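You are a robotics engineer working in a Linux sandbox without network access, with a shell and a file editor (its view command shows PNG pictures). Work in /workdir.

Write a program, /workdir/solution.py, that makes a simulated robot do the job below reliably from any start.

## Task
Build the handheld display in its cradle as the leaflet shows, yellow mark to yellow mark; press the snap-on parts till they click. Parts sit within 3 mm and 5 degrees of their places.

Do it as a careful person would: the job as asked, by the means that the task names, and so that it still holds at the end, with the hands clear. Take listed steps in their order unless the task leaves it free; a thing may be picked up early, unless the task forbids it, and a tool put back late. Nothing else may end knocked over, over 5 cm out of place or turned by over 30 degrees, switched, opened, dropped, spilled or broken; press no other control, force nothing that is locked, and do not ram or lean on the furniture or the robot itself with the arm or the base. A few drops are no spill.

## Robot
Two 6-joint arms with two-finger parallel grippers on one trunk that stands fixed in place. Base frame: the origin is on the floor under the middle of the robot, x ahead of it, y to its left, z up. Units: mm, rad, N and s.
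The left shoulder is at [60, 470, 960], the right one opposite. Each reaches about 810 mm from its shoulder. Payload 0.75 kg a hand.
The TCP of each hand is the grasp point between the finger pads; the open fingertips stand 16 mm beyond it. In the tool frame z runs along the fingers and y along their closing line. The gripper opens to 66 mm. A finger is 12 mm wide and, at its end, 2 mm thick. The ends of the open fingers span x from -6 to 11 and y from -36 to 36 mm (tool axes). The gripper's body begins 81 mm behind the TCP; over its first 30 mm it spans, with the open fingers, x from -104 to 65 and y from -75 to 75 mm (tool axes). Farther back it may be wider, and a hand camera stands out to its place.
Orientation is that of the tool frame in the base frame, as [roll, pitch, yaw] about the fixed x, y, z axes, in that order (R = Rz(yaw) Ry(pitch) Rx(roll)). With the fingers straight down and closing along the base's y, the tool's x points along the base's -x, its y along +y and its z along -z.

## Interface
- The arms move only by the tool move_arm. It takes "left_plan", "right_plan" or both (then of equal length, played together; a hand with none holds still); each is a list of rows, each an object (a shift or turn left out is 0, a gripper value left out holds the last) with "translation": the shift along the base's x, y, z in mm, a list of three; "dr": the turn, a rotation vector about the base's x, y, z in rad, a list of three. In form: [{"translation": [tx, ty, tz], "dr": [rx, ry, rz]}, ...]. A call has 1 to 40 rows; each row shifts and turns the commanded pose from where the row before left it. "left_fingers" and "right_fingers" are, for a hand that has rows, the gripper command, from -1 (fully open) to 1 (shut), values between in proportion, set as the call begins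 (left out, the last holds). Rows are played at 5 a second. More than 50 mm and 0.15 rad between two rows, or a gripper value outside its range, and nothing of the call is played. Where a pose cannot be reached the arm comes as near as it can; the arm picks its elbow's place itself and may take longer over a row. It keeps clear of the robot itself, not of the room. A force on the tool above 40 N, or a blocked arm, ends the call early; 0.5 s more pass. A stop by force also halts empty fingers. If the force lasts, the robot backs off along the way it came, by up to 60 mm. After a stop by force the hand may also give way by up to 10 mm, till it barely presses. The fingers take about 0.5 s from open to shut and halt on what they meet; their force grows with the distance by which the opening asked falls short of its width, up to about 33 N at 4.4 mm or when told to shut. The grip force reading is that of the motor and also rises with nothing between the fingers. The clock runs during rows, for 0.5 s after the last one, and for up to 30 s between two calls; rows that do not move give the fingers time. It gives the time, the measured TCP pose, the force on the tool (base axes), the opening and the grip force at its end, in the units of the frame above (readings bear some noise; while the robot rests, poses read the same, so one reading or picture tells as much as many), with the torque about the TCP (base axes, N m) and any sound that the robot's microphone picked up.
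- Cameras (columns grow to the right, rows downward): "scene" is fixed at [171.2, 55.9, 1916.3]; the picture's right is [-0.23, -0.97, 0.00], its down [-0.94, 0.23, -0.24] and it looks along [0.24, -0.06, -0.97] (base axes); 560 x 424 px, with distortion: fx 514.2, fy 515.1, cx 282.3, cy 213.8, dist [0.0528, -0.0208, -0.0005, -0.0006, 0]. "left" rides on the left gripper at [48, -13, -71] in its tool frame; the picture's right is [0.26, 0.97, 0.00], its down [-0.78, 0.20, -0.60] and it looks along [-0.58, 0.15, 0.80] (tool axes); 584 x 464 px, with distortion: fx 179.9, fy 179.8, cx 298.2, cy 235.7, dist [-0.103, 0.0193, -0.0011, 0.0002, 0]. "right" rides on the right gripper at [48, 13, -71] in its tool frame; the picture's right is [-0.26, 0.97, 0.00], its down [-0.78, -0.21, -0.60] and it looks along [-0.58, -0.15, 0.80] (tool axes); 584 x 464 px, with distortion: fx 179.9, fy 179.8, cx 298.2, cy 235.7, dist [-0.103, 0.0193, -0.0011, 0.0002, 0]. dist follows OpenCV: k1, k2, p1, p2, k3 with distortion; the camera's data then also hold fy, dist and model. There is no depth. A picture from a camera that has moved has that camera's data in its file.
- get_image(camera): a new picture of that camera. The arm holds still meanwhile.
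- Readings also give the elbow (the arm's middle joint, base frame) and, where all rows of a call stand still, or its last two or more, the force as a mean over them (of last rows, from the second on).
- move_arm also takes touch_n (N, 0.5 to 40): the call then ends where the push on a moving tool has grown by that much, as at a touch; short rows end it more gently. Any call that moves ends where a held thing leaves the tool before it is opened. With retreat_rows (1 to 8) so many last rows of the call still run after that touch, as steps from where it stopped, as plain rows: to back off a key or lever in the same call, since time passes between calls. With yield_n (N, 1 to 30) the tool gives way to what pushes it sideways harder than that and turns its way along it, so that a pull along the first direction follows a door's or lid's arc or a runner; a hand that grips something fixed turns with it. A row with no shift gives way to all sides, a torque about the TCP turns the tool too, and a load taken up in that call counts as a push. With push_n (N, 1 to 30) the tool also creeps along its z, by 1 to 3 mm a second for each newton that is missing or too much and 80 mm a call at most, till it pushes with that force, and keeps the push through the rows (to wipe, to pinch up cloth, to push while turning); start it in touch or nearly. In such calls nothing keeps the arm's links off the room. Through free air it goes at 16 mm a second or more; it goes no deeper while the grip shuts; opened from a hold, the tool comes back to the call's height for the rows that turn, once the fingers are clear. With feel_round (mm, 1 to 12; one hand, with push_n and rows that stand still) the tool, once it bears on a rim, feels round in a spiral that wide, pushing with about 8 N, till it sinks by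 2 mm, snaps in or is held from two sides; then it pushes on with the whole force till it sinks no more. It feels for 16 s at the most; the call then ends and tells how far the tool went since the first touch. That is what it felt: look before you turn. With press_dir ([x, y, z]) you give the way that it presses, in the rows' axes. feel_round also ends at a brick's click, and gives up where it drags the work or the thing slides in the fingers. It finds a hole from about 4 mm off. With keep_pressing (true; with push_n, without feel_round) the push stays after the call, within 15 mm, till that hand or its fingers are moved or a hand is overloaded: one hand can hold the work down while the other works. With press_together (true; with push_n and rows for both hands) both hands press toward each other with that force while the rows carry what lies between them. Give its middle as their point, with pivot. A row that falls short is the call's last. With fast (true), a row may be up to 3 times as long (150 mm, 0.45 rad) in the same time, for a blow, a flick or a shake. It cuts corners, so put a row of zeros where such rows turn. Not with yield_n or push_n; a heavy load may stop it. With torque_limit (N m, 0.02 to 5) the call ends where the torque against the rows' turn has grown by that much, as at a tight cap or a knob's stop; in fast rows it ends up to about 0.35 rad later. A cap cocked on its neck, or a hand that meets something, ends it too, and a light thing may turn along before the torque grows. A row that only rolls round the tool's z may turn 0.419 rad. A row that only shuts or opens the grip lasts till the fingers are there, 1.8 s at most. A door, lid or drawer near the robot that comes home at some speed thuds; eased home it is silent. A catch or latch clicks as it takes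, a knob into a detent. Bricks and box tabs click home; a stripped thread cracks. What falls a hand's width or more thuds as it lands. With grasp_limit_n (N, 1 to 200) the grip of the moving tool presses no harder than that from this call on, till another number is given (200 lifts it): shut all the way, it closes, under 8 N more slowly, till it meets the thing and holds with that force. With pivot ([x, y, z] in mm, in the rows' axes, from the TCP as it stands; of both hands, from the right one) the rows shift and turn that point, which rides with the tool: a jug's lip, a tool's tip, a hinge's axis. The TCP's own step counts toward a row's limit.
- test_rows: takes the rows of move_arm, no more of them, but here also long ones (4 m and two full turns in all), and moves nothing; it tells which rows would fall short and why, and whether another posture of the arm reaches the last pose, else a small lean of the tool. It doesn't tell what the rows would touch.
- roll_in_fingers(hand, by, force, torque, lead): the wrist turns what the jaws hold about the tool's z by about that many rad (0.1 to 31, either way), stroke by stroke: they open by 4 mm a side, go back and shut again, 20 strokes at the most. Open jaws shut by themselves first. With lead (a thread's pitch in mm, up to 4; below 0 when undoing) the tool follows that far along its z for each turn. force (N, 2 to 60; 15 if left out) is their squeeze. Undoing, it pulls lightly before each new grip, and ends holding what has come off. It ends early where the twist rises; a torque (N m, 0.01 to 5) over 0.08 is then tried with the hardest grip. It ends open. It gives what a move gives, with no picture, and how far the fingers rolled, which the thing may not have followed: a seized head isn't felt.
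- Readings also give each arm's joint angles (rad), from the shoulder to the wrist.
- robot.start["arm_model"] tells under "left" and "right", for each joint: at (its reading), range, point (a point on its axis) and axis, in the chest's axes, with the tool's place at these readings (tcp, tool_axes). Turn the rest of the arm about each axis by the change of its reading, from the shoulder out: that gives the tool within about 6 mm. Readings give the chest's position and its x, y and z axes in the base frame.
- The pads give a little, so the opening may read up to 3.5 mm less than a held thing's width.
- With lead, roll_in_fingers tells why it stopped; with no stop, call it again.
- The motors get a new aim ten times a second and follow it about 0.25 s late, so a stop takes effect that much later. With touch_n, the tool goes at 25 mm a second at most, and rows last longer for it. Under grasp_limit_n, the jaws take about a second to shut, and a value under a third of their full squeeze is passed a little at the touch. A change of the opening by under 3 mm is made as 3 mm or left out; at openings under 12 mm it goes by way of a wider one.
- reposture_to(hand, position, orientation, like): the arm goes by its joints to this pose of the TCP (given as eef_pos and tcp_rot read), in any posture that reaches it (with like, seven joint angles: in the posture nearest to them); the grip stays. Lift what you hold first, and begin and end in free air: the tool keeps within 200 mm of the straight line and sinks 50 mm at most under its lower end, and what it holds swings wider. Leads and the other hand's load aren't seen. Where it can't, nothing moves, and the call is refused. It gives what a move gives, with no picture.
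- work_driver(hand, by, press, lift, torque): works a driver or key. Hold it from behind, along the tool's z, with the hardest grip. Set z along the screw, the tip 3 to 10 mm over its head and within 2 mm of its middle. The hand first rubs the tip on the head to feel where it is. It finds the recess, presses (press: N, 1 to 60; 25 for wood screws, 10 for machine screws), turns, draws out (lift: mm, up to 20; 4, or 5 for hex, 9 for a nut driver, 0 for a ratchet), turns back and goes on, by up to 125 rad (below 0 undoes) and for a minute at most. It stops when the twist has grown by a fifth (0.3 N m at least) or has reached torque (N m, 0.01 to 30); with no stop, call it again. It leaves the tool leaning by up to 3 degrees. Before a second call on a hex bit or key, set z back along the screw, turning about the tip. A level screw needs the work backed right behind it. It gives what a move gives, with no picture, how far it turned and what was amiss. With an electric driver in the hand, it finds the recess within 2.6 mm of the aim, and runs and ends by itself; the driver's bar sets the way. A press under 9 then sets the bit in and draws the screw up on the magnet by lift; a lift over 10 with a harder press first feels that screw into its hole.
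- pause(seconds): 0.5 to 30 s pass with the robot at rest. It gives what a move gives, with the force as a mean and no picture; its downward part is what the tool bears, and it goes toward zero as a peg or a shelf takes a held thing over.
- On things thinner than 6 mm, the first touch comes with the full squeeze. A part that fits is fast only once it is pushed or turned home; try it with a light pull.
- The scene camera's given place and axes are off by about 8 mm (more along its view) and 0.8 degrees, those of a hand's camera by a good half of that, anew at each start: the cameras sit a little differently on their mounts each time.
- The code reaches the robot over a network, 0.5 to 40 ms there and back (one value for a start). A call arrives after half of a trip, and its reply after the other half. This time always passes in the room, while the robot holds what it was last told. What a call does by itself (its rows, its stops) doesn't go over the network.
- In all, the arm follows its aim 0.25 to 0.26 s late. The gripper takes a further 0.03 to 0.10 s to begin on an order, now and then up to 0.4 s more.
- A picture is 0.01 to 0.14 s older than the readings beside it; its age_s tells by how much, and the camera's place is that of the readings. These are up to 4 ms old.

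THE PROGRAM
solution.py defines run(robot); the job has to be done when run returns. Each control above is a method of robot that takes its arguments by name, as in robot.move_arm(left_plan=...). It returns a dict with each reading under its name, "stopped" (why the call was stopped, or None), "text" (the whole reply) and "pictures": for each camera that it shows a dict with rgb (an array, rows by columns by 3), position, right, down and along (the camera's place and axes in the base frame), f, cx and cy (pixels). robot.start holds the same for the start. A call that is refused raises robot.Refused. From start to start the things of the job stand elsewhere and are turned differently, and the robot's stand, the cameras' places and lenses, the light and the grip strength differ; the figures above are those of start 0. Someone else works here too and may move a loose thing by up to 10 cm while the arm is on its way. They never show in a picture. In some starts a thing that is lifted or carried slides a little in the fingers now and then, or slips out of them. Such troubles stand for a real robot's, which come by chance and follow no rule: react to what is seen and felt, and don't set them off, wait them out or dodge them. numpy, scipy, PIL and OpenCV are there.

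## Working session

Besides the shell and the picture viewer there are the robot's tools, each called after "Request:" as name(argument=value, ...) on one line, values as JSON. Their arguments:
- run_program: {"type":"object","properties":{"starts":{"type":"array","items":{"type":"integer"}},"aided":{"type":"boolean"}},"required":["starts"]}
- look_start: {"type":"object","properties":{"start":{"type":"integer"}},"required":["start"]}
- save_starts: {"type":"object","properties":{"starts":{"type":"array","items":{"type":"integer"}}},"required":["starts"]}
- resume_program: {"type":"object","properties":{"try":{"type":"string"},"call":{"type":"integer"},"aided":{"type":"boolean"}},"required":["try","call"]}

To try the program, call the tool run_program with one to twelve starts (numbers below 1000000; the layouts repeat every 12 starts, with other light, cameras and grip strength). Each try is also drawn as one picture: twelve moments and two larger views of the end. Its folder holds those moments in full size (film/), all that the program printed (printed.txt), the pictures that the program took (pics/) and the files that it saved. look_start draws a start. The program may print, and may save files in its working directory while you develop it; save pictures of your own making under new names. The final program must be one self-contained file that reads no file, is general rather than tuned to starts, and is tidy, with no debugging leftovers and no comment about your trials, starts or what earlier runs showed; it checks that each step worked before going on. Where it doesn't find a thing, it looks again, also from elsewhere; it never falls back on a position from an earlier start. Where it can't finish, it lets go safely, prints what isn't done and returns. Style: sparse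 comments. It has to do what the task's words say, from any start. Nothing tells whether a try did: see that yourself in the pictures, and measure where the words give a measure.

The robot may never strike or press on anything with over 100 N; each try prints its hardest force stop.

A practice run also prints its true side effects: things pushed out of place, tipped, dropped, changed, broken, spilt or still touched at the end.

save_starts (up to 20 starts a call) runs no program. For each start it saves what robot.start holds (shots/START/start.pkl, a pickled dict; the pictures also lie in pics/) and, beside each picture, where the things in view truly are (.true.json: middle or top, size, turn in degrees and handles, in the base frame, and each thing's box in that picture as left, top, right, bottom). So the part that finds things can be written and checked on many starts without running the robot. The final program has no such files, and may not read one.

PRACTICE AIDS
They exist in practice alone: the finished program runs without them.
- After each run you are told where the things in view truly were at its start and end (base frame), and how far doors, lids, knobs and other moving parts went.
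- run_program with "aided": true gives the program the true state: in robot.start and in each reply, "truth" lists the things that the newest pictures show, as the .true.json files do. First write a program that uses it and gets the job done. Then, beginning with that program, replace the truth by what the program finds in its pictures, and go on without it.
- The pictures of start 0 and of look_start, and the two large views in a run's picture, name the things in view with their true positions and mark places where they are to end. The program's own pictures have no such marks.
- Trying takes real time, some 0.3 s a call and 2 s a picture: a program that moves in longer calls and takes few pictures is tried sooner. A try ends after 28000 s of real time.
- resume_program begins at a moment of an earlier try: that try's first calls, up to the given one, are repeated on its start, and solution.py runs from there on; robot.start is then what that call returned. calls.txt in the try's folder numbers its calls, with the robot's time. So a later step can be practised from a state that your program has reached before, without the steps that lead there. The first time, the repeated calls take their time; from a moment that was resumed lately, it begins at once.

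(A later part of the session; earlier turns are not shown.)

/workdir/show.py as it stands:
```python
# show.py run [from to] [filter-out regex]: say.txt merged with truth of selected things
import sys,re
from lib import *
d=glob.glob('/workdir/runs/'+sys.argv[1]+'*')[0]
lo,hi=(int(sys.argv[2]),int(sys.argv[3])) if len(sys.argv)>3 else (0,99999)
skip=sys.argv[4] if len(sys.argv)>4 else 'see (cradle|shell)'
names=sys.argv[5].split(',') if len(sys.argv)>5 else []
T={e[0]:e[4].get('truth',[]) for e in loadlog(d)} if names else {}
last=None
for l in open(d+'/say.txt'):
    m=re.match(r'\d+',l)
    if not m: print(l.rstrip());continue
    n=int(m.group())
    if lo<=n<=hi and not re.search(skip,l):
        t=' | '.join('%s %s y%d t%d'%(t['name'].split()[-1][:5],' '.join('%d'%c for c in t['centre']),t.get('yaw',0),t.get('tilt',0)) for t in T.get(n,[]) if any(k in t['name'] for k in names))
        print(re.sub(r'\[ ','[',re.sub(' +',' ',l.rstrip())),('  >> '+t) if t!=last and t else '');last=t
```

Request:
run_program(starts=[164,165,166,167,168,169,170,171,172,173,174,175], aided=true)

```text
start 164: the program ran to its end; ended at 1571 s after 1067 calls; force stops 0; side effects: none; picture: runs/041_start164/film.png
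truly, at the start (base frame, mm): back shell middle [326.0, -147.0, 752.0], turned -111.0 degrees; round speaker middle [508.0, -358.0, 745.0], turned -127.0 degrees; circuit board middle [470.0, 315.0, 771.0], turned -94.0 degrees; light guide middle [559.0, 347.0, 758.0], turned -99.0 degrees; diffuser middle [549.0, 256.0, 757.0], turned -96.0 degrees; black screen middle [539.0, 165.0, 758.0], turned -93.0 degrees; battery middle [341.0, -297.0, 745.0], turned -64.0 degrees; backlight frame middle [454.0, 171.0, 763.0], turned -96.0 degrees; steel bezel middle [633.0, 247.0, 756.0], turned -96.0 degrees; front cover middle [489.0, -227.0, 751.0], turned -111.0 degrees; black wheel cap middle [674.0, -381.0, 754.0], turned -90.0 degrees; tare key middle [409.0, -852.0, 791.0], slid to -0.0 (shut 0.0, open 2.0); bench scale middle [335.0, -910.0, 778.0], turned 90.0 degrees; finished display module middle [650.0, -897.0, 969.0], turned -99.0 degrees; panel holder middle [549.0, 256.0, 748.0], turned -96.0 degrees; finished display module middle [646.0, -1013.0, 968.0], turned 82.0 degrees
truly, at the end (base frame, mm): back shell middle [500.0, -10.0, 762.0], turned -90.0 degrees; circuit board middle [501.0, -10.0, 781.0], turned -90.0 degrees; black screen middle [500.0, 10.0, 779.0], turned -89.0 degrees; steel bezel middle [501.0, 10.0, 780.0], turned -90.0 degrees; front cover middle [500.0, -10.0, 775.0], turned -90.0 degrees; black wheel cap middle [500.0, -64.0, 795.0], turned -61.0 degrees; tare key middle [409.0, -852.0, 791.0], slid to -0.0 (shut 0.0, open 2.0); panel holder middle [549.0, 256.0, 748.0], turned -96.0 degrees; peg holder middle [651.0, -303.0, 745.0], turned -90.0 degrees; bench scale middle [335.0, -910.0, 778.0], turned 90.0 degrees
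truly, parts that move: tare key slides from 0 (shut) to 2 (open) mm: -0 at the start, -0 to -0 on the way, -0 at the end

start 165: the program ran to its end; ended at 1787 s after 1259 calls; force stops 0; side effects: none; picture: runs/041_start165/film.png
truly, at the start (base frame, mm): back shell middle [425.0, -260.0, 752.0], turned -81.0 degrees; round speaker middle [477.0, -400.0, 745.0], turned -72.0 degrees; white spacer middle [644.0, -225.0, 752.0], turned -105.0 degrees; white spacer middle [630.0, -276.0, 752.0], turned -105.0 degrees; white spacer middle [617.0, -326.0, 752.0], turned -105.0 degrees; circuit board middle [390.0, 362.0, 771.0], turned -74.0 degrees; light guide middle [463.0, 423.0, 758.0], turned -79.0 degrees; diffuser middle [485.0, 334.0, 757.0], turned -76.0 degrees; black screen middle [506.0, 244.0, 758.0], turned -73.0 degrees; battery middle [399.0, -431.0, 745.0], turned -84.0 degrees; backlight frame middle [425.0, 221.0, 763.0], turned -76.0 degrees; steel bezel middle [567.0, 354.0, 756.0], turned -76.0 degrees; front cover middle [525.0, -249.0, 751.0], turned -80.0 degrees; red key cap middle [705.0, -188.0, 752.0], turned -105.0 degrees; yellow key cap middle [692.0, -238.0, 752.0], turned -105.0 degrees; green key cap middle [679.0, -288.0, 752.0], turned -105.0 degrees
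truly, at the end (base frame, mm): back shell middle [500.0, -10.0, 762.0], turned -90.0 degrees; circuit board middle [501.0, -10.0, 781.0], turned -90.0 degrees; black screen middle [501.0, 9.0, 779.0], turned -89.0 degrees; steel bezel middle [501.0, 10.0, 780.0], turned -89.0 degrees; front cover middle [500.0, -10.0, 775.0], turned -90.0 degrees; red key cap middle [517.0, -37.0, 794.0], turned -74.0 degrees; yellow key cap middle [501.0, -37.0, 793.0], turned -139.0 degrees; green key cap middle [485.0, -37.0, 793.0], turned -135.0 degrees; black wheel cap middle [501.0, -64.0, 795.0], turned -75.0 degrees; panel holder middle [485.0, 334.0, 748.0], turned -76.0 degrees; tare key middle [409.0, -852.0, 791.0], slid to -0.0 (shut 0.0, open 2.0); bench scale middle [335.0, -910.0, 778.0], turned 90.0 degrees; peg holder middle [658.0, -257.0, 745.0], turned -105.0 degrees
truly, parts that move: tare key slides from 0 (shut) to 2 (open) mm: -0 at the start, -0 to -0 on the way, -0 at the end

start 166: the program ran to its end; ended at 1617 s after 1093 calls; force stops 0; side effects: none; picture: runs/041_start166/film.png
truly, at the start (base frame, mm): back shell middle [367.0, -185.0, 752.0], turned -56.0 degrees; round speaker middle [494.0, -400.0, 745.0], turned -90.0 degrees; white spacer middle [621.0, -383.0, 752.0], turned -92.0 degrees; circuit board middle [463.0, 367.0, 771.0], turned -101.0 degrees; light guide middle [555.0, 389.0, 758.0], turned -106.0 degrees; diffuser middle [535.0, 299.0, 757.0], turned -103.0 degrees; black screen middle [514.0, 210.0, 758.0], turned -100.0 degrees; battery middle [407.0, -392.0, 745.0], turned -117.0 degrees; backlight frame middle [430.0, 226.0, 763.0], turned -103.0 degrees; steel bezel middle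 [617.0, 280.0, 756.0], turned -103.0 degrees; front cover middle [534.0, -234.0, 751.0], turned -104.0 degrees; green key cap middle [673.0, -332.0, 752.0], turned -92.0 degrees; black wheel cap middle [671.0, -384.0, 754.0], turned -92.0 degrees; tare key middle [409.0, -852.0, 791.0], slid to -0.0 (shut 0.0, open 2.0); bench scale middle [335.0, -910.0, 778.0], turned 90.0 degrees; panel holder middle [535.0, 299.0, 748.0], turned -103.0 degrees
truly, at the end (base frame, mm): back shell middle [500.0, -9.0, 762.0], turned -90.0 degrees; circuit board middle [501.0, -9.0, 781.0], turned -90.0 degrees; black screen middle [501.0, 11.0, 779.0], turned -89.0 degrees; steel bezel middle [501.0, 11.0, 780.0], turned -89.0 degrees; front cover middle [500.0, -9.0, 775.0], turned -91.0 degrees; black wheel cap middle [501.0, -63.0, 795.0], turned -72.0 degrees; panel holder middle [535.0, 299.0, 748.0], turned -103.0 degrees; tare key middle [409.0, -852.0, 791.0], slid to -0.0 (shut 0.0, open 2.0); peg holder middle [650.0, -306.0, 745.0], turned -92.0 degrees; bench scale middle [335.0, -910.0, 778.0], turned 90.0 degrees
truly, parts that move: tare key slides from 0 (shut) to 2 (open) mm: -0 at the start, -0 to -0 on the way, -0 at the end

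start 167: the program ran to its end; ended at 1614 s after 1092 calls; force stops 0; side effects: none; picture: runs/041_start167/film.png
truly, at the start (base frame, mm): back shell middle [355.0, -150.0, 752.0], turned -124.0 degrees; round speaker middle [424.0, -415.0, 745.0], turned -124.0 degrees; white spacer middle [605.0, -249.0, 752.0], turned -89.0 degrees; white spacer middle [607.0, -301.0, 752.0], turned -89.0 degrees; white spacer middle [608.0, -353.0, 752.0], turned -89.0 degrees; white spacer middle [609.0, -405.0, 752.0], turned -89.0 degrees; circuit board middle [470.0, 325.0, 771.0], turned -86.0 degrees; light guide middle [554.0, 370.0, 758.0], turned -91.0 degrees; diffuser middle [557.0, 278.0, 757.0], turned -88.0 degrees; black screen middle [560.0, 186.0, 758.0], turned -85.0 degrees; battery middle [324.0, -403.0, 745.0], turned -81.0 degrees; backlight frame middle [475.0, 180.0, 763.0], turned -88.0 degrees; steel bezel middle [642.0, 281.0, 756.0], turned -88.0 degrees; front cover middle [500.0, -218.0, 751.0], turned -81.0 degrees; red key cap middle [655.0, -248.0, 752.0], turned -89.0 degrees; yellow key cap middle [657.0, -300.0, 752.0], turned -89.0 degrees
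truly, at the end (base frame, mm): back shell middle [500.0, -9.0, 762.0], turned -90.0 degrees; circuit board middle [500.0, -9.0, 781.0], turned -90.0 degrees; black screen middle [500.0, 10.0, 779.0], turned -91.0 degrees; steel bezel middle [500.0, 11.0, 780.0], turned -90.0 degrees; front cover middle [500.0, -9.0, 775.0], turned -91.0 degrees; red key cap middle [517.0, -36.0, 793.0], turned -73.0 degrees; yellow key cap middle [501.0, -36.0, 793.0], turned -117.0 degrees; green key cap middle [485.0, -36.0, 793.0], turned -117.0 degrees; black wheel cap middle [501.0, -63.0, 795.0], turned -43.0 degrees; panel holder middle [557.0, 278.0, 748.0], turned -88.0 degrees; tare key middle [409.0, -852.0, 791.0], slid to -0.0 (shut 0.0, open 2.0); peg holder middle [632.0, -327.0, 745.0], turned -88.0 degrees; bench scale middle [335.0, -910.0, 778.0], turned 90.0 degrees
truly, parts that move: tare key slides from 0 (shut) to 2 (open) mm: -0 at the start, -0 to -0 on the way, -0 at the end

start 168: the program ran to its end; ended at 1861 s after 1206 calls; force stops 0; side effects: none; picture: runs/041_start168/film.png
truly, at the start (base frame, mm): back shell middle [356.0, -126.0, 752.0], turned -111.0 degrees; round speaker middle [441.0, -402.0, 745.0], turned -122.0 degrees; white spacer middle [634.0, -295.0, 752.0], turned -87.0 degrees; white spacer middle [636.0, -347.0, 752.0], turned -87.0 degrees; circuit board middle [342.0, 342.0, 771.0], turned -100.0 degrees; light guide middle [434.0, 365.0, 758.0], turned -105.0 degrees; diffuser middle [414.0, 275.0, 757.0], turned -102.0 degrees; black screen middle [395.0, 185.0, 758.0], turned -99.0 degrees; battery middle [373.0, -347.0, 745.0], turned -84.0 degrees; backlight frame middle [311.0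, 200.0, 763.0], turned -102.0 degrees; steel bezel middle [497.0, 257.0, 756.0], turned -102.0 degrees; front cover middle [475.0, -222.0, 751.0], turned -102.0 degrees; red key cap middle [681.0, -241.0, 752.0], turned -87.0 degrees; yellow key cap middle [684.0, -293.0, 752.0], turned -87.0 degrees; green key cap middle [686.0, -345.0, 752.0], turned -87.0 degrees; black wheel cap middle [689.0, -397.0, 754.0], turned -87.0 degrees
truly, at the end (base frame, mm): back shell middle [500.0, -10.0, 762.0], turned -90.0 degrees; circuit board middle [500.0, -10.0, 781.0], turned -91.0 degrees; black screen middle [499.0, 10.0, 779.0], turned -91.0 degrees; steel bezel middle [500.0, 10.0, 780.0], turned -90.0 degrees; front cover middle [500.0, -10.0, 775.0], turned -91.0 degrees; red key cap middle [515.0, -37.0, 793.0], turned -74.0 degrees; yellow key cap middle [499.0, -37.0, 793.0], turned 126.0 degrees; green key cap middle [483.0, -37.0, 793.0], turned -115.0 degrees; black wheel cap middle [499.0, -64.0, 795.0], turned -44.0 degrees; panel holder middle [414.0, 275.0, 748.0], turned -102.0 degrees; tare key middle [409.0, -852.0, 791.0], slid to -0.0 (shut 0.0, open 2.0); peg holder middle [659.0, -322.0, 745.0], turned -87.0 degrees; bench scale middle [335.0, -910.0, 778.0], turned 90.0 degrees
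truly, parts that move: tare key slides from 0 (shut) to 2 (open) mm: -0 at the start, -0 to -0 on the way, -0 at the end

start 169: the program ran to its end; ended at 1601 s after 1062 calls; force stops 0; side effects: none; picture: runs/041_start169/film.png
truly, at the start (base frame, mm): back shell middle [367.0, -188.0, 752.0], turned -75.0 degrees; round speaker middle [514.0, -385.0, 745.0], turned -105.0 degrees; white spacer middle [628.0, -216.0, 752.0], turned -86.0 degrees; white spacer middle [631.0, -268.0, 752.0], turned -86.0 degrees; white spacer middle [634.0, -320.0, 752.0], turned -86.0 degrees; white spacer middle [637.0, -372.0, 752.0], turned -86.0 degrees; circuit board middle [401.0, 339.0, 771.0], turned -74.0 degrees; light guide middle [474.0, 400.0, 758.0], turned -79.0 degrees; diffuser middle [496.0, 311.0, 757.0], turned -76.0 degrees; black screen middle [518.0, 222.0, 758.0], turned -73.0 degrees; battery middle [462.0, -358.0, 745.0], turned -94.0 degrees; backlight frame middle [436.0, 198.0, 763.0], turned -76.0 degrees; steel bezel middle [578.0, 331.0, 756.0], turned -76.0 degrees; front cover middle [525.0, -208.0, 751.0], turned -97.0 degrees; red key cap middle [678.0, -213.0, 752.0], turned -86.0 degrees; yellow key cap middle [681.0, -265.0, 752.0], turned -86.0 degrees
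truly, at the end (base frame, mm): back shell middle [500.0, -9.0, 762.0], turned -90.0 degrees; circuit board middle [501.0, -9.0, 781.0], turned -90.0 degrees; black screen middle [501.0, 11.0, 779.0], turned -90.0 degrees; steel bezel middle [501.0, 11.0, 780.0], turned -90.0 degrees; front cover middle [500.0, -9.0, 775.0], turned -90.0 degrees; red key cap middle [517.0, -35.0, 793.0], turned -74.0 degrees; yellow key cap middle [501.0, -36.0, 793.0], turned -119.0 degrees; green key cap middle [485.0, -36.0, 793.0], turned -110.0 degrees; black wheel cap middle [501.0, -63.0, 795.0], turned -56.0 degrees; panel holder middle [496.0, 311.0, 748.0], turned -76.0 degrees; tare key middle [409.0, -852.0, 791.0], slid to -0.0 (shut 0.0, open 2.0); peg holder middle [655.0, -291.0, 745.0], turned -87.0 degrees; bench scale middle [335.0, -910.0, 778.0], turned 90.0 degrees
truly, parts that move: tare key slides from 0 (shut) to 2 (open) mm: -0 at the start, -0 to -0 on the way, -0 at the end

start 170: the program ran to its end; ended at 1654 s after 1104 calls; force stops 0; side effects: none; picture: runs/041_start170/film.png
truly, at the start (base frame, mm): back shell middle [398.0, -261.0, 752.0], turned -73.0 degrees; round speaker middle [557.0, -339.0, 745.0], turned -88.0 degrees; white spacer middle [611.0, -258.0, 752.0], turned -87.0 degrees; white spacer middle [614.0, -310.0, 752.0], turned -87.0 degrees; white spacer middle [616.0, -361.0, 752.0], turned -87.0 degrees; white spacer middle [619.0, -413.0, 752.0], turned -87.0 degrees; circuit board middle [398.0, 345.0, 771.0], turned -71.0 degrees; light guide middle [468.0, 410.0, 758.0], turned -76.0 degrees; diffuser middle [494.0, 321.0, 757.0], turned -73.0 degrees; black screen middle [520.0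, 233.0, 758.0], turned -70.0 degrees; battery middle [456.0, -430.0, 745.0], turned -109.0 degrees; backlight frame middle [439.0, 206.0, 763.0], turned -73.0 degrees; steel bezel middle [575.0, 346.0, 756.0], turned -73.0 degrees; front cover middle [517.0, -217.0, 751.0], turned -70.0 degrees; red key cap middle [661.0, -255.0, 752.0], turned -87.0 degrees; yellow key cap middle [664.0, -307.0, 752.0], turned -87.0 degrees
truly, at the end (base frame, mm): back shell middle [500.0, -9.0, 762.0], turned -90.0 degrees; circuit board middle [501.0, -9.0, 781.0], turned -90.0 degrees; black screen middle [501.0, 12.0, 779.0], turned -90.0 degrees; steel bezel middle [501.0, 11.0, 780.0], turned -90.0 degrees; front cover middle [500.0, -9.0, 775.0], turned -90.0 degrees; red key cap middle [517.0, -36.0, 793.0], turned -73.0 degrees; yellow key cap middle [501.0, -36.0, 793.0], turned -120.0 degrees; green key cap middle [485.0, -36.0, 793.0], turned -115.0 degrees; black wheel cap middle [501.0, -63.0, 795.0], turned -43.0 degrees; panel holder middle [494.0, 321.0, 748.0], turned -73.0 degrees; tare key middle [409.0, -852.0, 791.0], slid to -0.0 (shut 0.0, open 2.0); peg holder middle [642.0, -335.0, 745.0], turned -88.0 degrees; bench scale middle [335.0, -910.0, 778.0], turned 90.0 degrees
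truly, parts that move: tare key slides from 0 (shut) to 2 (open) mm: -0 at the start, -0 to -0 on the way, -0 at the end

start 171: the program ran to its end; ended at 1740 s after 1152 calls; force stops 0; side effects: none; picture: runs/041_start171/film.png
truly, at the start (base frame, mm): back shell middle [368.0, -240.0, 752.0], turned -99.0 degrees; round speaker middle [489.0, -441.0, 745.0], turned -77.0 degrees; circuit board middle [440.0, 408.0, 771.0], turned -109.0 degrees; light guide middle [534.0, 417.0, 758.0], turned -114.0 degrees; diffuser middle [502.0, 331.0, 757.0], turned -111.0 degrees; black screen middle [470.0, 245.0, 758.0], turned -108.0 degrees; battery middle [378.0, -370.0, 745.0], turned -73.0 degrees; backlight frame middle [389.0, 272.0, 763.0], turned -111.0 degrees; steel bezel middle [582.0, 301.0, 756.0], turned -111.0 degrees; front cover middle [519.0, -223.0, 751.0], turned -104.0 degrees; black wheel cap middle [667.0, -395.0, 754.0], turned -89.0 degrees; tare key middle [409.0, -852.0, 791.0], slid to -0.0 (shut 0.0, open 2.0); bench scale middle [335.0, -910.0, 778.0], turned 90.0 degrees; panel holder middle [502.0, 331.0, 748.0], turned -111.0 degrees; scale power key middle [409.0, -968.0, 791.0], slid to -0.0 (shut 0.0, open 2.0); finished display module middle [650.0, -897.0, 969.0], turned -99.0 degrees
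truly, at the end (base frame, mm): back shell middle [500.0, -9.0, 762.0], turned -90.0 degrees; circuit board middle [501.0, -9.0, 781.0], turned -90.0 degrees; black screen middle [501.0, 11.0, 779.0], turned -90.0 degrees; steel bezel middle [501.0, 11.0, 780.0], turned -90.0 degrees; front cover middle [500.0, -9.0, 775.0], turned -90.0 degrees; black wheel cap middle [501.0, -63.0, 795.0], turned -44.0 degrees; panel holder middle [502.0, 331.0, 748.0], turned -111.0 degrees; tare key middle [409.0, -852.0, 791.0], slid to -0.0 (shut 0.0, open 2.0); peg holder middle [638.0, -319.0, 745.0], turned -88.0 degrees; bench scale middle [335.0, -910.0, 778.0], turned 90.0 degrees
truly, parts that move: tare key slides from 0 (shut) to 2 (open) mm: -0 at the start, -0 to -0 on the way, -0 at the end; scale power key slides from 0 (shut) to 2 (open) mm: -0 at the start, -0 to -0 on the way, -0 at the end

start 172: the program ran to its end; ended at 1639 s after 1096 calls; force stops 0; side effects: none; picture: runs/041_start172/film.png
truly, at the start (base frame, mm): back shell middle [411.0, -209.0, 752.0], turned -76.0 degrees; round speaker middle [517.0, -355.0, 745.0], turned -91.0 degrees; white spacer middle [612.0, -226.0, 752.0], turned -90.0 degrees; white spacer middle [612.0, -278.0, 752.0], turned -90.0 degrees; white spacer middle [612.0, -330.0, 752.0], turned -90.0 degrees; white spacer middle [612.0, -382.0, 752.0], turned -90.0 degrees; circuit board middle [474.0, 340.0, 771.0], turned -86.0 degrees; light guide middle [558.0, 385.0, 758.0], turned -91.0 degrees; diffuser middle [561.0, 293.0, 757.0], turned -88.0 degrees; black screen middle [564.0, 201.0, 758.0], turned -85.0 degrees; battery middle [383.0, -392.0, 745.0], turned -115.0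 degrees; backlight frame middle [479.0, 195.0, 763.0], turned -88.0 degrees; steel bezel middle [646.0, 295.0, 756.0], turned -88.0 degrees; front cover middle [543.0, -231.0, 751.0], turned -90.0 degrees; red key cap middle [662.0, -226.0, 752.0], turned -90.0 degrees; yellow key cap middle [662.0, -278.0, 752.0], turned -90.0 degrees
truly, at the end (base frame, mm): back shell middle [500.0, -9.0, 762.0], turned -90.0 degrees; circuit board middle [501.0, -9.0, 781.0], turned -90.0 degrees; black screen middle [501.0, 11.0, 779.0], turned -91.0 degrees; steel bezel middle [501.0, 11.0, 780.0], turned -91.0 degrees; front cover middle [500.0, -9.0, 775.0], turned -91.0 degrees; red key cap middle [517.0, -36.0, 793.0], turned -75.0 degrees; yellow key cap middle [501.0, -36.0, 793.0], turned -119.0 degrees; green key cap middle [485.0, -36.0, 793.0], turned -120.0 degrees; black wheel cap middle [501.0, -63.0, 795.0], turned -60.0 degrees; panel holder middle [561.0, 293.0, 748.0], turned -88.0 degrees; tare key middle [409.0, -852.0, 791.0], slid to -0.0 (shut 0.0, open 2.0); peg holder middle [635.0, -304.0, 745.0], turned -90.0 degrees; bench scale middle [335.0, -910.0, 778.0], turned 90.0 degrees
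truly, parts that move: tare key slides from 0 (shut) to 2 (open) mm: -0 at the start, -0 to -0 on the way, -0 at the end

start 173: the program ran to its end; ended at 1622 s after 1127 calls; force stops 0; side effects: none; picture: runs/041_start173/film.png
truly, at the start (base frame, mm): back shell middle [442.0, -231.0, 752.0], turned -78.0 degrees; round speaker middle [434.0, -431.0, 745.0], turned -93.0 degrees; white spacer middle [614.0, -255.0, 752.0], turned -74.0 degrees; white spacer middle [628.0, -305.0, 752.0], turned -74.0 degrees; white spacer middle [643.0, -355.0, 752.0], turned -74.0 degrees; white spacer middle [658.0, -405.0, 752.0], turned -74.0 degrees; circuit board middle [351.0, 302.0, 771.0], turned -88.0 degrees; light guide middle [436.0, 343.0, 758.0], turned -93.0 degrees; diffuser middle [435.0, 251.0, 757.0], turned -90.0 degrees; black screen middle [435.0, 159.0, 758.0], turned -87.0 degrees; battery middle [329.0, -398.0, 745.0], turned -119.0 degrees; backlight frame middle [350.0, 157.0, 763.0], turned -90.0 degrees; steel bezel middle [520.0, 250.0, 756.0], turned -90.0 degrees; front cover middle [535.0, -235.0, 751.0], turned -88.0 degrees; red key cap middle [662.0, -241.0, 752.0], turned -74.0 degrees; yellow key cap middle [676.0, -291.0, 752.0], turned -74.0 degrees
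truly, at the end (base frame, mm): back shell middle [500.0, -9.0, 762.0], turned -90.0 degrees; circuit board middle [500.0, -9.0, 781.0], turned -90.0 degrees; black screen middle [500.0, 11.0, 779.0], turned -92.0 degrees; steel bezel middle [500.0, 11.0, 780.0], turned -91.0 degrees; front cover middle [500.0, -9.0, 775.0], turned -91.0 degrees; panel holder middle [435.0, 251.0, 748.0], turned -90.0 degrees; tare key middle [409.0, -852.0, 791.0], slid to -0.0 (shut 0.0, open 2.0); peg holder middle [662.0, -324.0, 745.0], turned -74.0 degrees; bench scale middle [335.0, -910.0, 778.0], turned 90.0 degrees
truly, parts that move: tare key slides from 0 (shut) to 2 (open) mm: -0 at the start, -0 to -0 on the way, -0 at the end

start 174: the program ran to its end; ended at 2064 s after 1243 calls; force stops 0; side effects: none; picture: runs/041_start174/film.png
truly, at the start (base frame, mm): back shell middle [423.0, -239.0, 752.0], turned -105.0 degrees; round speaker middle [503.0, -395.0, 745.0], turned -77.0 degrees; white spacer middle [619.0, -227.0, 752.0], turned -88.0 degrees; white spacer middle [621.0, -279.0, 752.0], turned -88.0 degrees; white spacer middle [622.0, -331.0, 752.0], turned -88.0 degrees; white spacer middle [624.0, -383.0, 752.0], turned -88.0 degrees; circuit board middle [432.0, 340.0, 771.0], turned -65.0 degrees; light guide middle [494.0, 413.0, 758.0], turned -70.0 degrees; diffuser middle [530.0, 328.0, 757.0], turned -67.0 degrees; black screen middle [567.0, 244.0, 758.0], turned -64.0 degrees; battery middle [444.0, -396.0, 745.0], turned -76.0 degrees; backlight frame middle [490.0, 207.0, 763.0], turned -67.0 degrees; steel bezel middle [608.0, 362.0, 756.0], turned -67.0 degrees; front cover middle [525.0, -284.0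, 751.0], turned -94.0 degrees; red key cap middle [669.0, -226.0, 752.0], turned -88.0 degrees; yellow key cap middle [671.0, -278.0, 752.0], turned -88.0 degrees
truly, at the end (base frame, mm): back shell middle [370.0, 13.0, 752.0], turned -92.0 degrees; circuit board middle [369.0, 14.0, 771.0], turned -92.0 degrees; black screen middle [370.0, 34.0, 769.0], turned -92.0 degrees; steel bezel middle [370.0, 34.0, 770.0], turned -92.0 degrees; front cover middle [370.0, 13.0, 765.0], turned -92.0 degrees; red key cap middle [384.0, -14.0, 784.0], turned -90.0 degrees; yellow key cap middle [671.0, -278.0, 752.0], turned -89.0 degrees; green key cap middle [672.0, -330.0, 752.0], turned -89.0 degrees; black wheel cap middle [673.0, -382.0, 754.0], turned -89.0 degrees; panel holder middle [530.0, 328.0, 748.0], turned -67.0 degrees; tare key middle [409.0, -852.0, 791.0], slid to -0.0 (shut 0.0, open 2.0); peg holder middle [646.0, -305.0, 745.0], turned -89.0 degrees; bench scale middle [335.0, -910.0, 778.0], turned 90.0 degrees
truly, parts that move: tare key slides from 0 (shut) to 2 (open) mm: -0 at the start, -0 to -0 on the way, -0 at the end
GAVE UP the red cap could not be fitted

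start 175: the program ran to its end; ended at 1738 s after 1205 calls; force stops 0; side effects: none; picture: runs/041_start175/film.png
truly, at the start (base frame, mm): back shell middle [341.0, -216.0, 752.0], turned -102.0 degrees; round speaker middle [490.0, -365.0, 745.0], turned -57.0 degrees; white spacer middle [616.0, -226.0, 752.0], turned -93.0 degrees; white spacer middle [613.0, -278.0, 752.0], turned -93.0 degrees; white spacer middle [610.0, -330.0, 752.0], turned -93.0 degrees; white spacer middle [608.0, -382.0, 752.0], turned -93.0 degrees; circuit board middle [453.0, 327.0, 771.0], turned -87.0 degrees; light guide middle [537.0, 370.0, 758.0], turned -92.0 degrees; diffuser middle [538.0, 278.0, 757.0], turned -89.0 degrees; black screen middle [539.0, 186.0, 758.0], turned -86.0 degrees; battery middle [405.0, -356.0, 745.0], turned -64.0 degrees; backlight frame middle [454.0, 182.0, 763.0], turned -89.0 degrees; steel bezel middle [623.0, 279.0, 756.0], turned -89.0 degrees; front cover middle [520.0, -218.0, 751.0], turned -96.0 degrees; red key cap middle [665.0, -228.0, 752.0], turned -93.0 degrees; yellow key cap middle [663.0, -280.0, 752.0], turned -93.0 degrees
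truly, at the end (base frame, mm): back shell middle [500.0, -10.0, 762.0], turned -90.0 degrees; circuit board middle [501.0, -10.0, 781.0], turned -90.0 degrees; black screen middle [501.0, 10.0, 779.0], turned -91.0 degrees; steel bezel middle [501.0, 10.0, 780.0], turned -90.0 degrees; front cover middle [500.0, -10.0, 775.0], turned -91.0 degrees; red key cap middle [517.0, -37.0, 793.0], turned -89.0 degrees; yellow key cap middle [501.0, -37.0, 793.0], turned -128.0 degrees; green key cap middle [485.0, -37.0, 793.0], turned -119.0 degrees; black wheel cap middle [501.0, -64.0, 795.0], turned -48.0 degrees; panel holder middle [538.0, 278.0, 748.0], turned -89.0 degrees; tare key middle [409.0, -852.0, 791.0], slid to -0.0 (shut 0.0, open 2.0); peg holder middle [638.0, -305.0, 745.0], turned -92.0 degrees; bench scale middle [335.0, -910.0, 778.0], turned 90.0 degrees
truly, parts that move: tare key slides from 0 (shut) to 2 (open) mm: -0 at the start, -0 to -0 on the way, -0 at the end
```

```bash
cd /workdir && for r in runs/041*; do echo "== $r"; grep -E "TROUBLE|GAVE|adopt|STOP|ALL DONE" $r/say.txt | cut -c1-150; done
```

```text
== runs/041_start164
1065 ALL DONE
== runs/041_start165
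509   STOP stopped in row 8 (left hand): the held thing left the tool; the commanded pose is now the measured one
509 TROUBLE the part slipped from the fingers
518   adopt frame 0.89 [430.7 228.8 757.7] 100 0
1257 ALL DONE
== runs/041_start166
1091 ALL DONE
== runs/041_start167
1090 ALL DONE
== runs/041_start168
524   STOP stopped in row 10 (left hand): the held thing left the tool; the commanded pose is now the measured one
524 TROUBLE the part slipped from the fingers
534   adopt light guide 0.69 [492.  299.3 756.1] 84 19
608 TROUBLE the diffuser is not where it was
618   adopt diffuser 0.9 [455.1 262.6 752.9] 94 14
656   adopt diffuser 0.89 [414.5 271.8 756.9] 77 0
853 TROUBLE the cover is not where it was
862   adopt cover 0.82 [ 418.6 -227.3  739.7] -100 1
1017   STOP stopped in row 14 (right hand): the held thing left the tool; the commanded pose is now the measured one
1017 TROUBLE the part slipped from the fingers
1028   adopt yellow cap 0.71 [ 375.9 -121.5  740. ] 0 0
1204 ALL DONE
== runs/041_start169
1060 ALL DONE
== runs/041_start170
1102 ALL DONE
== runs/041_start171
77   STOP stopped in row 5 (right hand): the held thing left the tool; the commanded pose is now the measured one
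77 TROUBLE the part slipped from the fingers
88   adopt shell 0.6 [405.5 -75.6 740.2] -91 0
213   STOP stopped in row 7 (right hand): the held thing left the tool; the commanded pose is now the measured one
213 TROUBLE the part slipped from the fingers
224   adopt battery 0.81 [ 380.2 -369.9  739.3] -74 1
1150 ALL DONE
== runs/041_start172
1094 ALL DONE
== runs/041_start173
1125 ALL DONE
== runs/041_start174
886 TROUBLE the fingers cannot be lined up
1050 TROUBLE the red cap does not go in
1061 TROUBLE the red cap is not where it was
1151 TROUBLE the red cap is nowhere to be seen
1241 TROUBLE the red cap is nowhere to be seen
1241 GAVE UP the red cap could not be fitted
== runs/041_start175
1008 TROUBLE the fingers cannot be lined up
1203 ALL DONE
```

View /workdir/runs/041_start174/film.png

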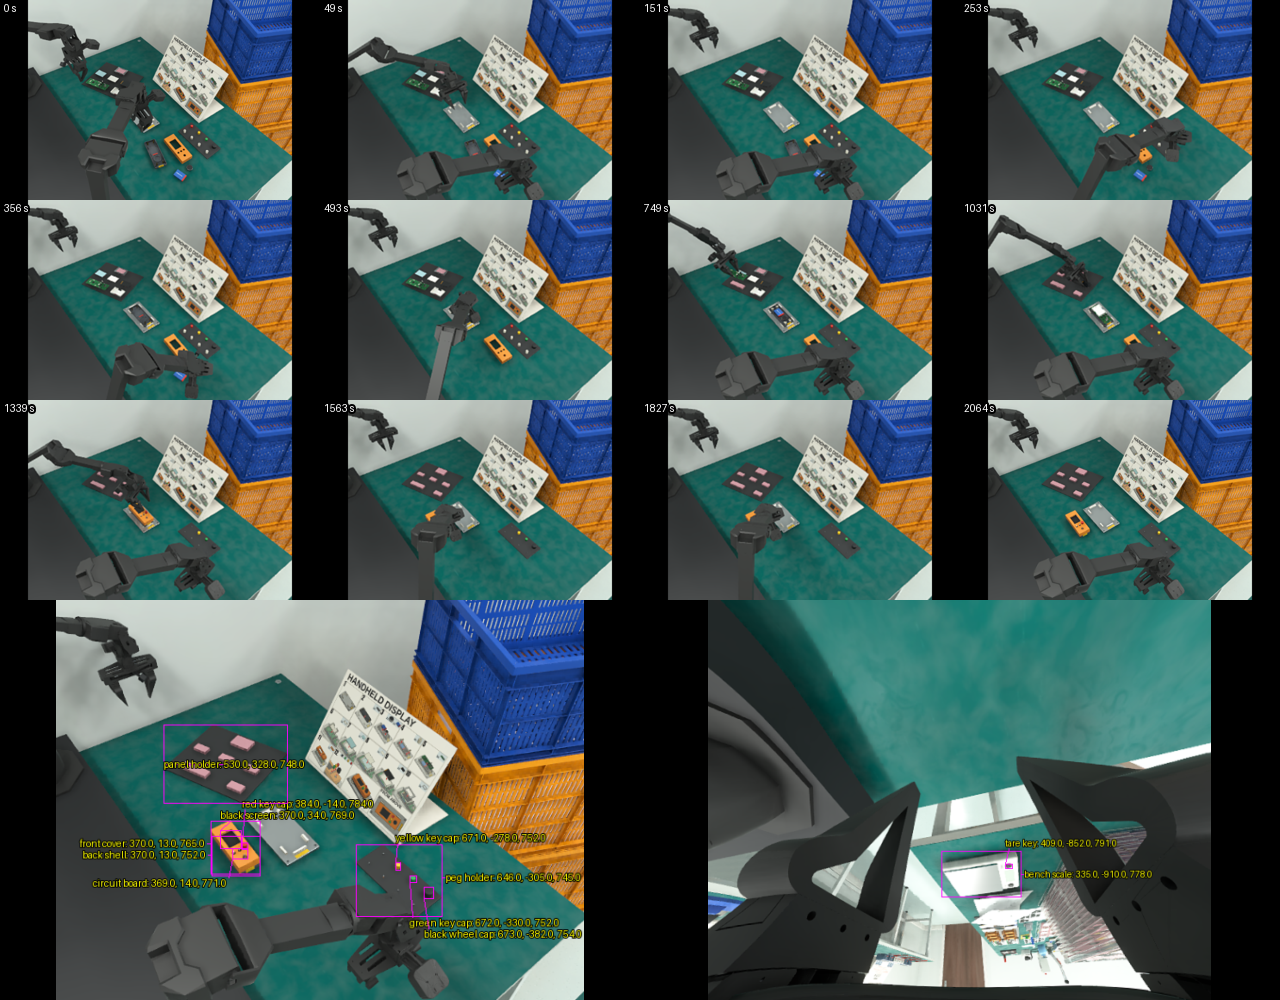

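```bash
cd /workdir && python3 -B show.py 041_start174 838 945 'see (cradle|shell|frame)' "red key,front cover" | cut -c1-200
```

```text
840 see board OK 0.73 n81 s1 [0.1 -0.4 -0. 0.5 -0.1 -4.3]   >> cover 500 -10 775 y-90 t0 | cap 516 -38 794 y-73 t0
840 see cover OK 0.68 n288 s0 [-0. 0.1 -0.1 -0.2 0.7 2.6] 
840 see red cap OK 0.68 n20 s1 [-0. -0.6 0.1 0.4 -0. -0.1] 
840 left True [-0. -0.5 0. 0.1 -0. 0. ] 
842 nudge [0.5 -0.1 21.5] F [0.8 0.9 3.6] 
843 nudge [0.1 1. 20.2] F [-0.1 -1.7 3.5] 
844 nudge [0.2 -0.6 16. ] F [-4.2 -3. 1.3] 
845 nudge [-0.7 0.6 13.6] F [-4.2 -3.4 2.3] 
846 nudge [1.3 -0.2 11.9] F [-0.3 -0.2 1.6] 
847 nudge [0.4 -0.1 9.5] F [-3.3 -3.3 2.7] 
848 nudge [-0.4 0.2 8.1] F [-5.8 -4.5 2. ] 
849 nudge [-0.1 0.3 7.9] F [-4.4 -3.6 2.5] 
850 nudge [0.6 0.2 7.8] F [-5.9 -4.1 4. ]   >> cover 501 -10 775 y-90 t0 | cap 517 -38 794 y-73 t0
851 nudge [0.9 0.4 7.6] F [-9.5 -7.4 4.2]   >> cover 501 -10 775 y-90 t0 | cap 517 -38 794 y-73 t1
852 nudge [1. 0.8 7.6] F [-8.1 -7.4 3.4]   >> cover 501 -10 775 y-90 t0 | cap 517 -37 794 y-73 t1
853 nudge [0.4 0.7 7.8] F [-6.9 -5.8 2.6]   >> cover 500 -10 775 y-90 t0 | cap 517 -38 794 y-73 t1
854 nudge [0.6 0.4 8. ] F [-6.6 -5.2 2.1]   >> cover 500 -10 775 y-90 t0 | cap 517 -38 794 y-73 t0
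855 nudge [2.3 0.7 7.6] F [4.2 4.9 4.9]   >> cover 501 -10 775 y-90 t0 | cap 517 -38 794 y-73 t1
856 nudge [1.9 0.4 7.4] F [-6.3 -4.5 1.9]   >> cover 500 -10 775 y-90 t0 | cap 517 -38 794 y-73 t1
857 TEXT ['heard: snap']   >> cover 500 -10 775 y-90 t0 | cap 516 -38 794 y-73 t0
858 nudge [-0.7 0.3 23.2] F [2.6 2.2 4. ] 
859 nudge [0.6 -0.9 21.3] F [1.2 0.4 3.1] 
860 nudge [0.1 -0.3 19.3] F [0.4 -0.9 3.4] 
861 nudge [-0.3 -0.6 15.1] F [-1.9 -1.5 3.3] 
862 nudge [-1. 0.5 11.5] F [-1.2 -1.7 2.9] 
863 nudge [0.2 0.5 10.1] F [2. 0.8 2.4] 
864 nudge [0.7 -0.5 9. ] F [-2.8 -2. 2. ] 
865 nudge [0.8 -0.5 7.7] F [-9.5 -8.4 4.9]   >> cover 500 -10 775 y-90 t0 | cap 517 -38 794 y-73 t0
866 nudge [0.8 -0.3 7.7] F [-8.6 -8.3 4.1]   >> cover 500 -10 775 y-90 t0 | cap 517 -37 794 y-73 t0
867 nudge [0.6 -0.1 7.7] F [-6.9 -7.9 4.8]   >> cover 500 -10 775 y-90 t0 | cap 516 -37 794 y-73 t0
868 nudge [1.7 1. 7.4] F [-9.4 -9.7 6.8]   >> cover 501 -10 775 y-90 t0 | cap 517 -36 794 y-73 t1
869 nudge [2.2 1.6 7.4] F [5.4 2.8 6.2] 
870 nudge [0.9 1.4 7.7] F [-6.5 -4.8 3.9]   >> cover 500 -10 775 y-90 t0 | cap 516 -36 794 y-73 t0
871 nudge [2. 1.7 7.5] F [5.7 4.1 6.4]   >> cover 500 -10 775 y-90 t0 | cap 517 -36 794 y-73 t1
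873 nudge [1.2 0.4 21.9] F [1.6 0.9 4.1]   >> cover 500 -10 775 y-90 t0 | cap 517 -36 794 y-73 t0
874 nudge [0.3 0.2 19.3] F [-3.7 -3.7 1.7] 
875 nudge [0.5 0.2 17.8] F [-0.5 -1.5 2.7] 
876 nudge [0.6 0.1 16.2] F [-1.1 -1.1 3.6] 
877 nudge [-0.1 -0.2 12.5] F [-4.7 -3.8 2.2] 
878 nudge [-0.6 -0.4 9.8] F [-4.9 -5.3 2.1] 
879 nudge [0.1 0. 8.4] F [-3.8 -3.8 2.4] 
880 nudge [-0.2 -0.2 7.7] F [-6.3 -5.2 2.8] 
881 nudge [0.5 0.2 7.5] F [-11.1 -9.2 4.1]   >> cover 501 -10 775 y-90 t0 | cap 517 -36 794 y-73 t1
882 nudge [1.2 0.3 7.3] F [-10.3 -9.2 6. ]   >> cover 501 -9 775 y-90 t0 | cap 518 -36 794 y-73 t2
883 nudge [1.3 0.5 7.3] F [3.9 1.1 3.6] 
884 nudge [1.2 1. 7.9] F [-10.6 -9.5 1.5]   >> cover 500 -9 775 y-90 t0 | cap 517 -36 794 y-73 t0
885 nudge [0.6 0.8 7.9] F [-8.8 -6.3 1.2]   >> cover 500 -9 775 y-90 t0 | cap 516 -36 794 y-73 t0
886 nudge [1.8 1.1 7.3] F [7.7 5.5 4.7]   >> cover 501 -9 775 y-90 t0 | cap 517 -36 794 y-73 t1
886 TROUBLE the fingers cannot be lined up 
887 red cap left [30. 0. 30. 30.]   >> cover 500 -9 775 y-90 t0 | cap 517 -36 794 y-73 t0
892 see board OK 0.67 n66 s8 [-1.7 -0.2 -0.1 0.3 -1.4 -1.2] 
892 see cover OK 0.69 n167 s2 [-0.5 -0. 0.2 0.6 0.1 1.3] 
892 see red cap OK 0.67 n22 s3 [-0.6 0.9 0.1 -0.1 -0.3 0.1] 
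894 see board OK 0.61 n53 s2 [-0.6 0.2 -0. -0.3 -1.1 -2.8] 
894 see cover OK 0.75 n165 s0 [0. 0. 0.2 0.7 -0.5 0.7] 
894 see red cap OK 0.72 n23 s1 [0.1 0.3 -0.3 -0.5 0.1 -0. ] 
894 nudge [0.5 -1.6 19.1] F [3.1 -3.1 3.1] 
895 nudge [0.4 -1.6 17.9] F [3. -4. 2.3] 
896 nudge [1.8 -0. 16.1] F [3.7 -3.1 2.1] 
897 nudge [-1. -0.7 10.4] F [-8.2 7.9 1.4] 
898 nudge [-0.4 1.1 4.5] F [-12.3 11.4 1.3] 
899 nudge [0.4 -0.2 2.4] F [3.6 -4.8 2.5] 
900 nudge [-0.2 -0. -0.9] F [-3.1 3. 1.9] 
901 gripped 11.8 17.9 [0.7 -0.6 5.5]   >> cover 500 -9 775 y-91 t0 | cap 516 -37 794 y-73 t0
906 see board NO 0.02 n127 s0 [0.1 0. 0. -0. -0.1 0.3]   >> cover 391 1 794 y-125 t33 | cap 383 -16 825 y-87 t34
906 see cover NO 0.07 n371 s0 [-0. -0. -0. -0.2 -0.2 2.2] 
906 see red cap NO 0.19 n13 s0 [-0.6 -0.1 1. 9.9 -6. 0. ] 
910 see board NO 0.14 n31 s0 [0.1 0.2 -0. -0.2 0.1 2.3]   >> cover 495 -33 804 y-59 t24 | cap 517 -39 834 y-84 t25
910 see cover NO 0.05 n103 s0 [-0.1 -0.2 0. 0. 0.3 1.7] 
910 see red cap NO 0.45 n13 s0 [-1.1 0.1 -0.1 -7.5 -6.1 0. ] 
912 see board NO 0.05 n35 s0 [0. -0.1 0. 0.1 -0.1 -1.7]   >> cover 494 -32 792 y-58 t13 | cap 519 -41 817 y-82 t15
912 see cover NO 0.09 n112 s0 [0.2 -0.4 0.2 0.1 0.1 0.4] 
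912 see red cap NO 0.56 n13 s0 [-0.7 0. -0.2 -1.3 -3.9 -0. ] 
912 hover [4.2 0.4 23.6 1.3 -15.4 3.6] 
912 nudge [2.4 -3.5 22.9] F [-2.4 1.7 3.7] 
913 nudge [2.3 -3.9 22.1] F [13.2 -14.9 4.1]   >> cover 494 -32 791 y-59 t13 | cap 519 -41 816 y-82 t15
914 nudge [2.3 -4.3 21.7] F [11.8 -15.2 3.4]   >> cover 494 -32 791 y-59 t12 | cap 519 -41 816 y-83 t15
915 nudge [2.3 -4.4 21.7] F [0.2 -3.4 4.3] 
916 nudge [2.4 -4.2 21.6] F [13.1 -16.8 4.2] 
917 nudge [3. -3.9 21.5] F [13.8 -18.7 4.2]   >> cover 494 -32 790 y-58 t12 | cap 519 -41 816 y-83 t15
918 nudge [3.5 -3.6 21.5] F [1.6 -6.5 4.8]   >> cover 495 -32 791 y-58 t12 | cap 520 -41 816 y-83 t15
919 nudge [3.8 -3.3 21.5] F [9.7 -13.7 5.2]   >> cover 495 -32 791 y-58 t12 | cap 520 -40 816 y-83 t15
919 down [4.7 1.7 22.2 -1. -24.7 -0.7] 
923 see board NO 0.02 n124 s0 [-0.1 0. -0. -0. -0. 0.2]   >> cover 369 -9 797 y-69 t25 | cap 387 -18 827 y-85 t27
923 see cover NO 0.07 n381 s0 [-0.1 -0.1 -0.2 0.2 0. 0.1] 
923 see red cap NO 0.25 n13 s0 [-0.4 -0.1 1.8 13.2 -8.2 -0. ] 
927 see board NO 0.08 n33 s0 [-0.3 -0.5 0. 0.3 -0.2 -4.4]   >> cover 494 -32 804 y-55 t24 | cap 517 -36 834 y-84 t23
927 see cover NO 0.06 n111 s0 [0.1 -0.3 0.1 0. 0.2 1.8] 
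927 see red cap NO 0.45 n13 s0 [-0.9 0.1 -0.1 -7.3 -6.5 0. ] 
929 see board NO 0.05 n33 s0 [-0.1 -0.2 0. 0.1 -0.1 -2. ]   >> cover 495 -32 792 y-57 t13 | cap 519 -40 817 y-83 t15
929 see cover NO 0.08 n115 s0 [0.4 0.1 0.1 -0.1 -0.2 3. ] 
929 see red cap NO 0.55 n13 s0 [-0.4 0. 0.1 -1. -4. -0. ] 
929 hover [4. 0.6 24.4 2.7 -13.2 -0.3] 
929 nudge [2.4 -3.2 23.7] F [3.2 -3.4 4.3] 
930 nudge [2.1 -3.6 23. ] F [9.5 -11.2 3.9]   >> cover 494 -32 791 y-58 t13 | cap 519 -41 817 y-83 t15
931 nudge [1.8 -3.9 22.9] F [1.4 -3.6 4.1] 
932 nudge [2. -3.8 22.9] F [3.9 -6.1 3. ] 
933 nudge [1.9 -3.7 22.3] F [14.5 -18.8 4.2]   >> cover 494 -32 791 y-58 t13 | cap 519 -41 816 y-83 t15
934 nudge [2.1 -3.7 22. ] F [14.9 -19.5 4.6]   >> cover 494 -32 791 y-58 t12 | cap 519 -41 816 y-83 t15
935 nudge [4. -2.8 22.4] F [4.9 -8.5 5.1]   >> cover 496 -32 791 y-57 t13 | cap 521 -40 816 y-83 t15
936 nudge [4.4 -2.5 22.3] F [12.9 -14.8 4.7]   >> cover 496 -32 791 y-56 t13 | cap 521 -40 816 y-83 t15
937 nudge [4.3 -2.7 22.2] F [10.1 -10.9 5. ]   >> cover 496 -32 791 y-56 t12 | cap 521 -40 816 y-83 t15
938 nudge [3.9 -3.1 22. ] F [7. -7.5 4. ]   >> cover 496 -32 791 y-57 t12 | cap 521 -40 816 y-83 t14
939 nudge [3.5 -3.4 22.1] F [6.4 -7.5 5. ]   >> cover 495 -32 791 y-57 t12 | cap 520 -41 816 y-83 t14
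940 nudge [3.4 -3.5 22.1] F [9.5 -11.8 4.8]   >> cover 495 -32 790 y-57 t12 | cap 520 -41 816 y-83 t14
941 nudge [3.3 -3.5 22. ] F [9.1 -12. 4.8] 
942 nudge [3.3 -3.6 22. ] F [11.1 -14. 5. ] 
943 nudge [3.4 -3.6 22. ] F [0. -3.4 3.9] 
944 nudge [3. -3.5 21.2] F [18.1 -22.1 4.7]   >> cover 495 -32 790 y-57 t12 | cap 520 -41 815 y-84 t14
945 nudge [2.9 -3.6 21.3] F [10.8 -13.8 4.6] 
```

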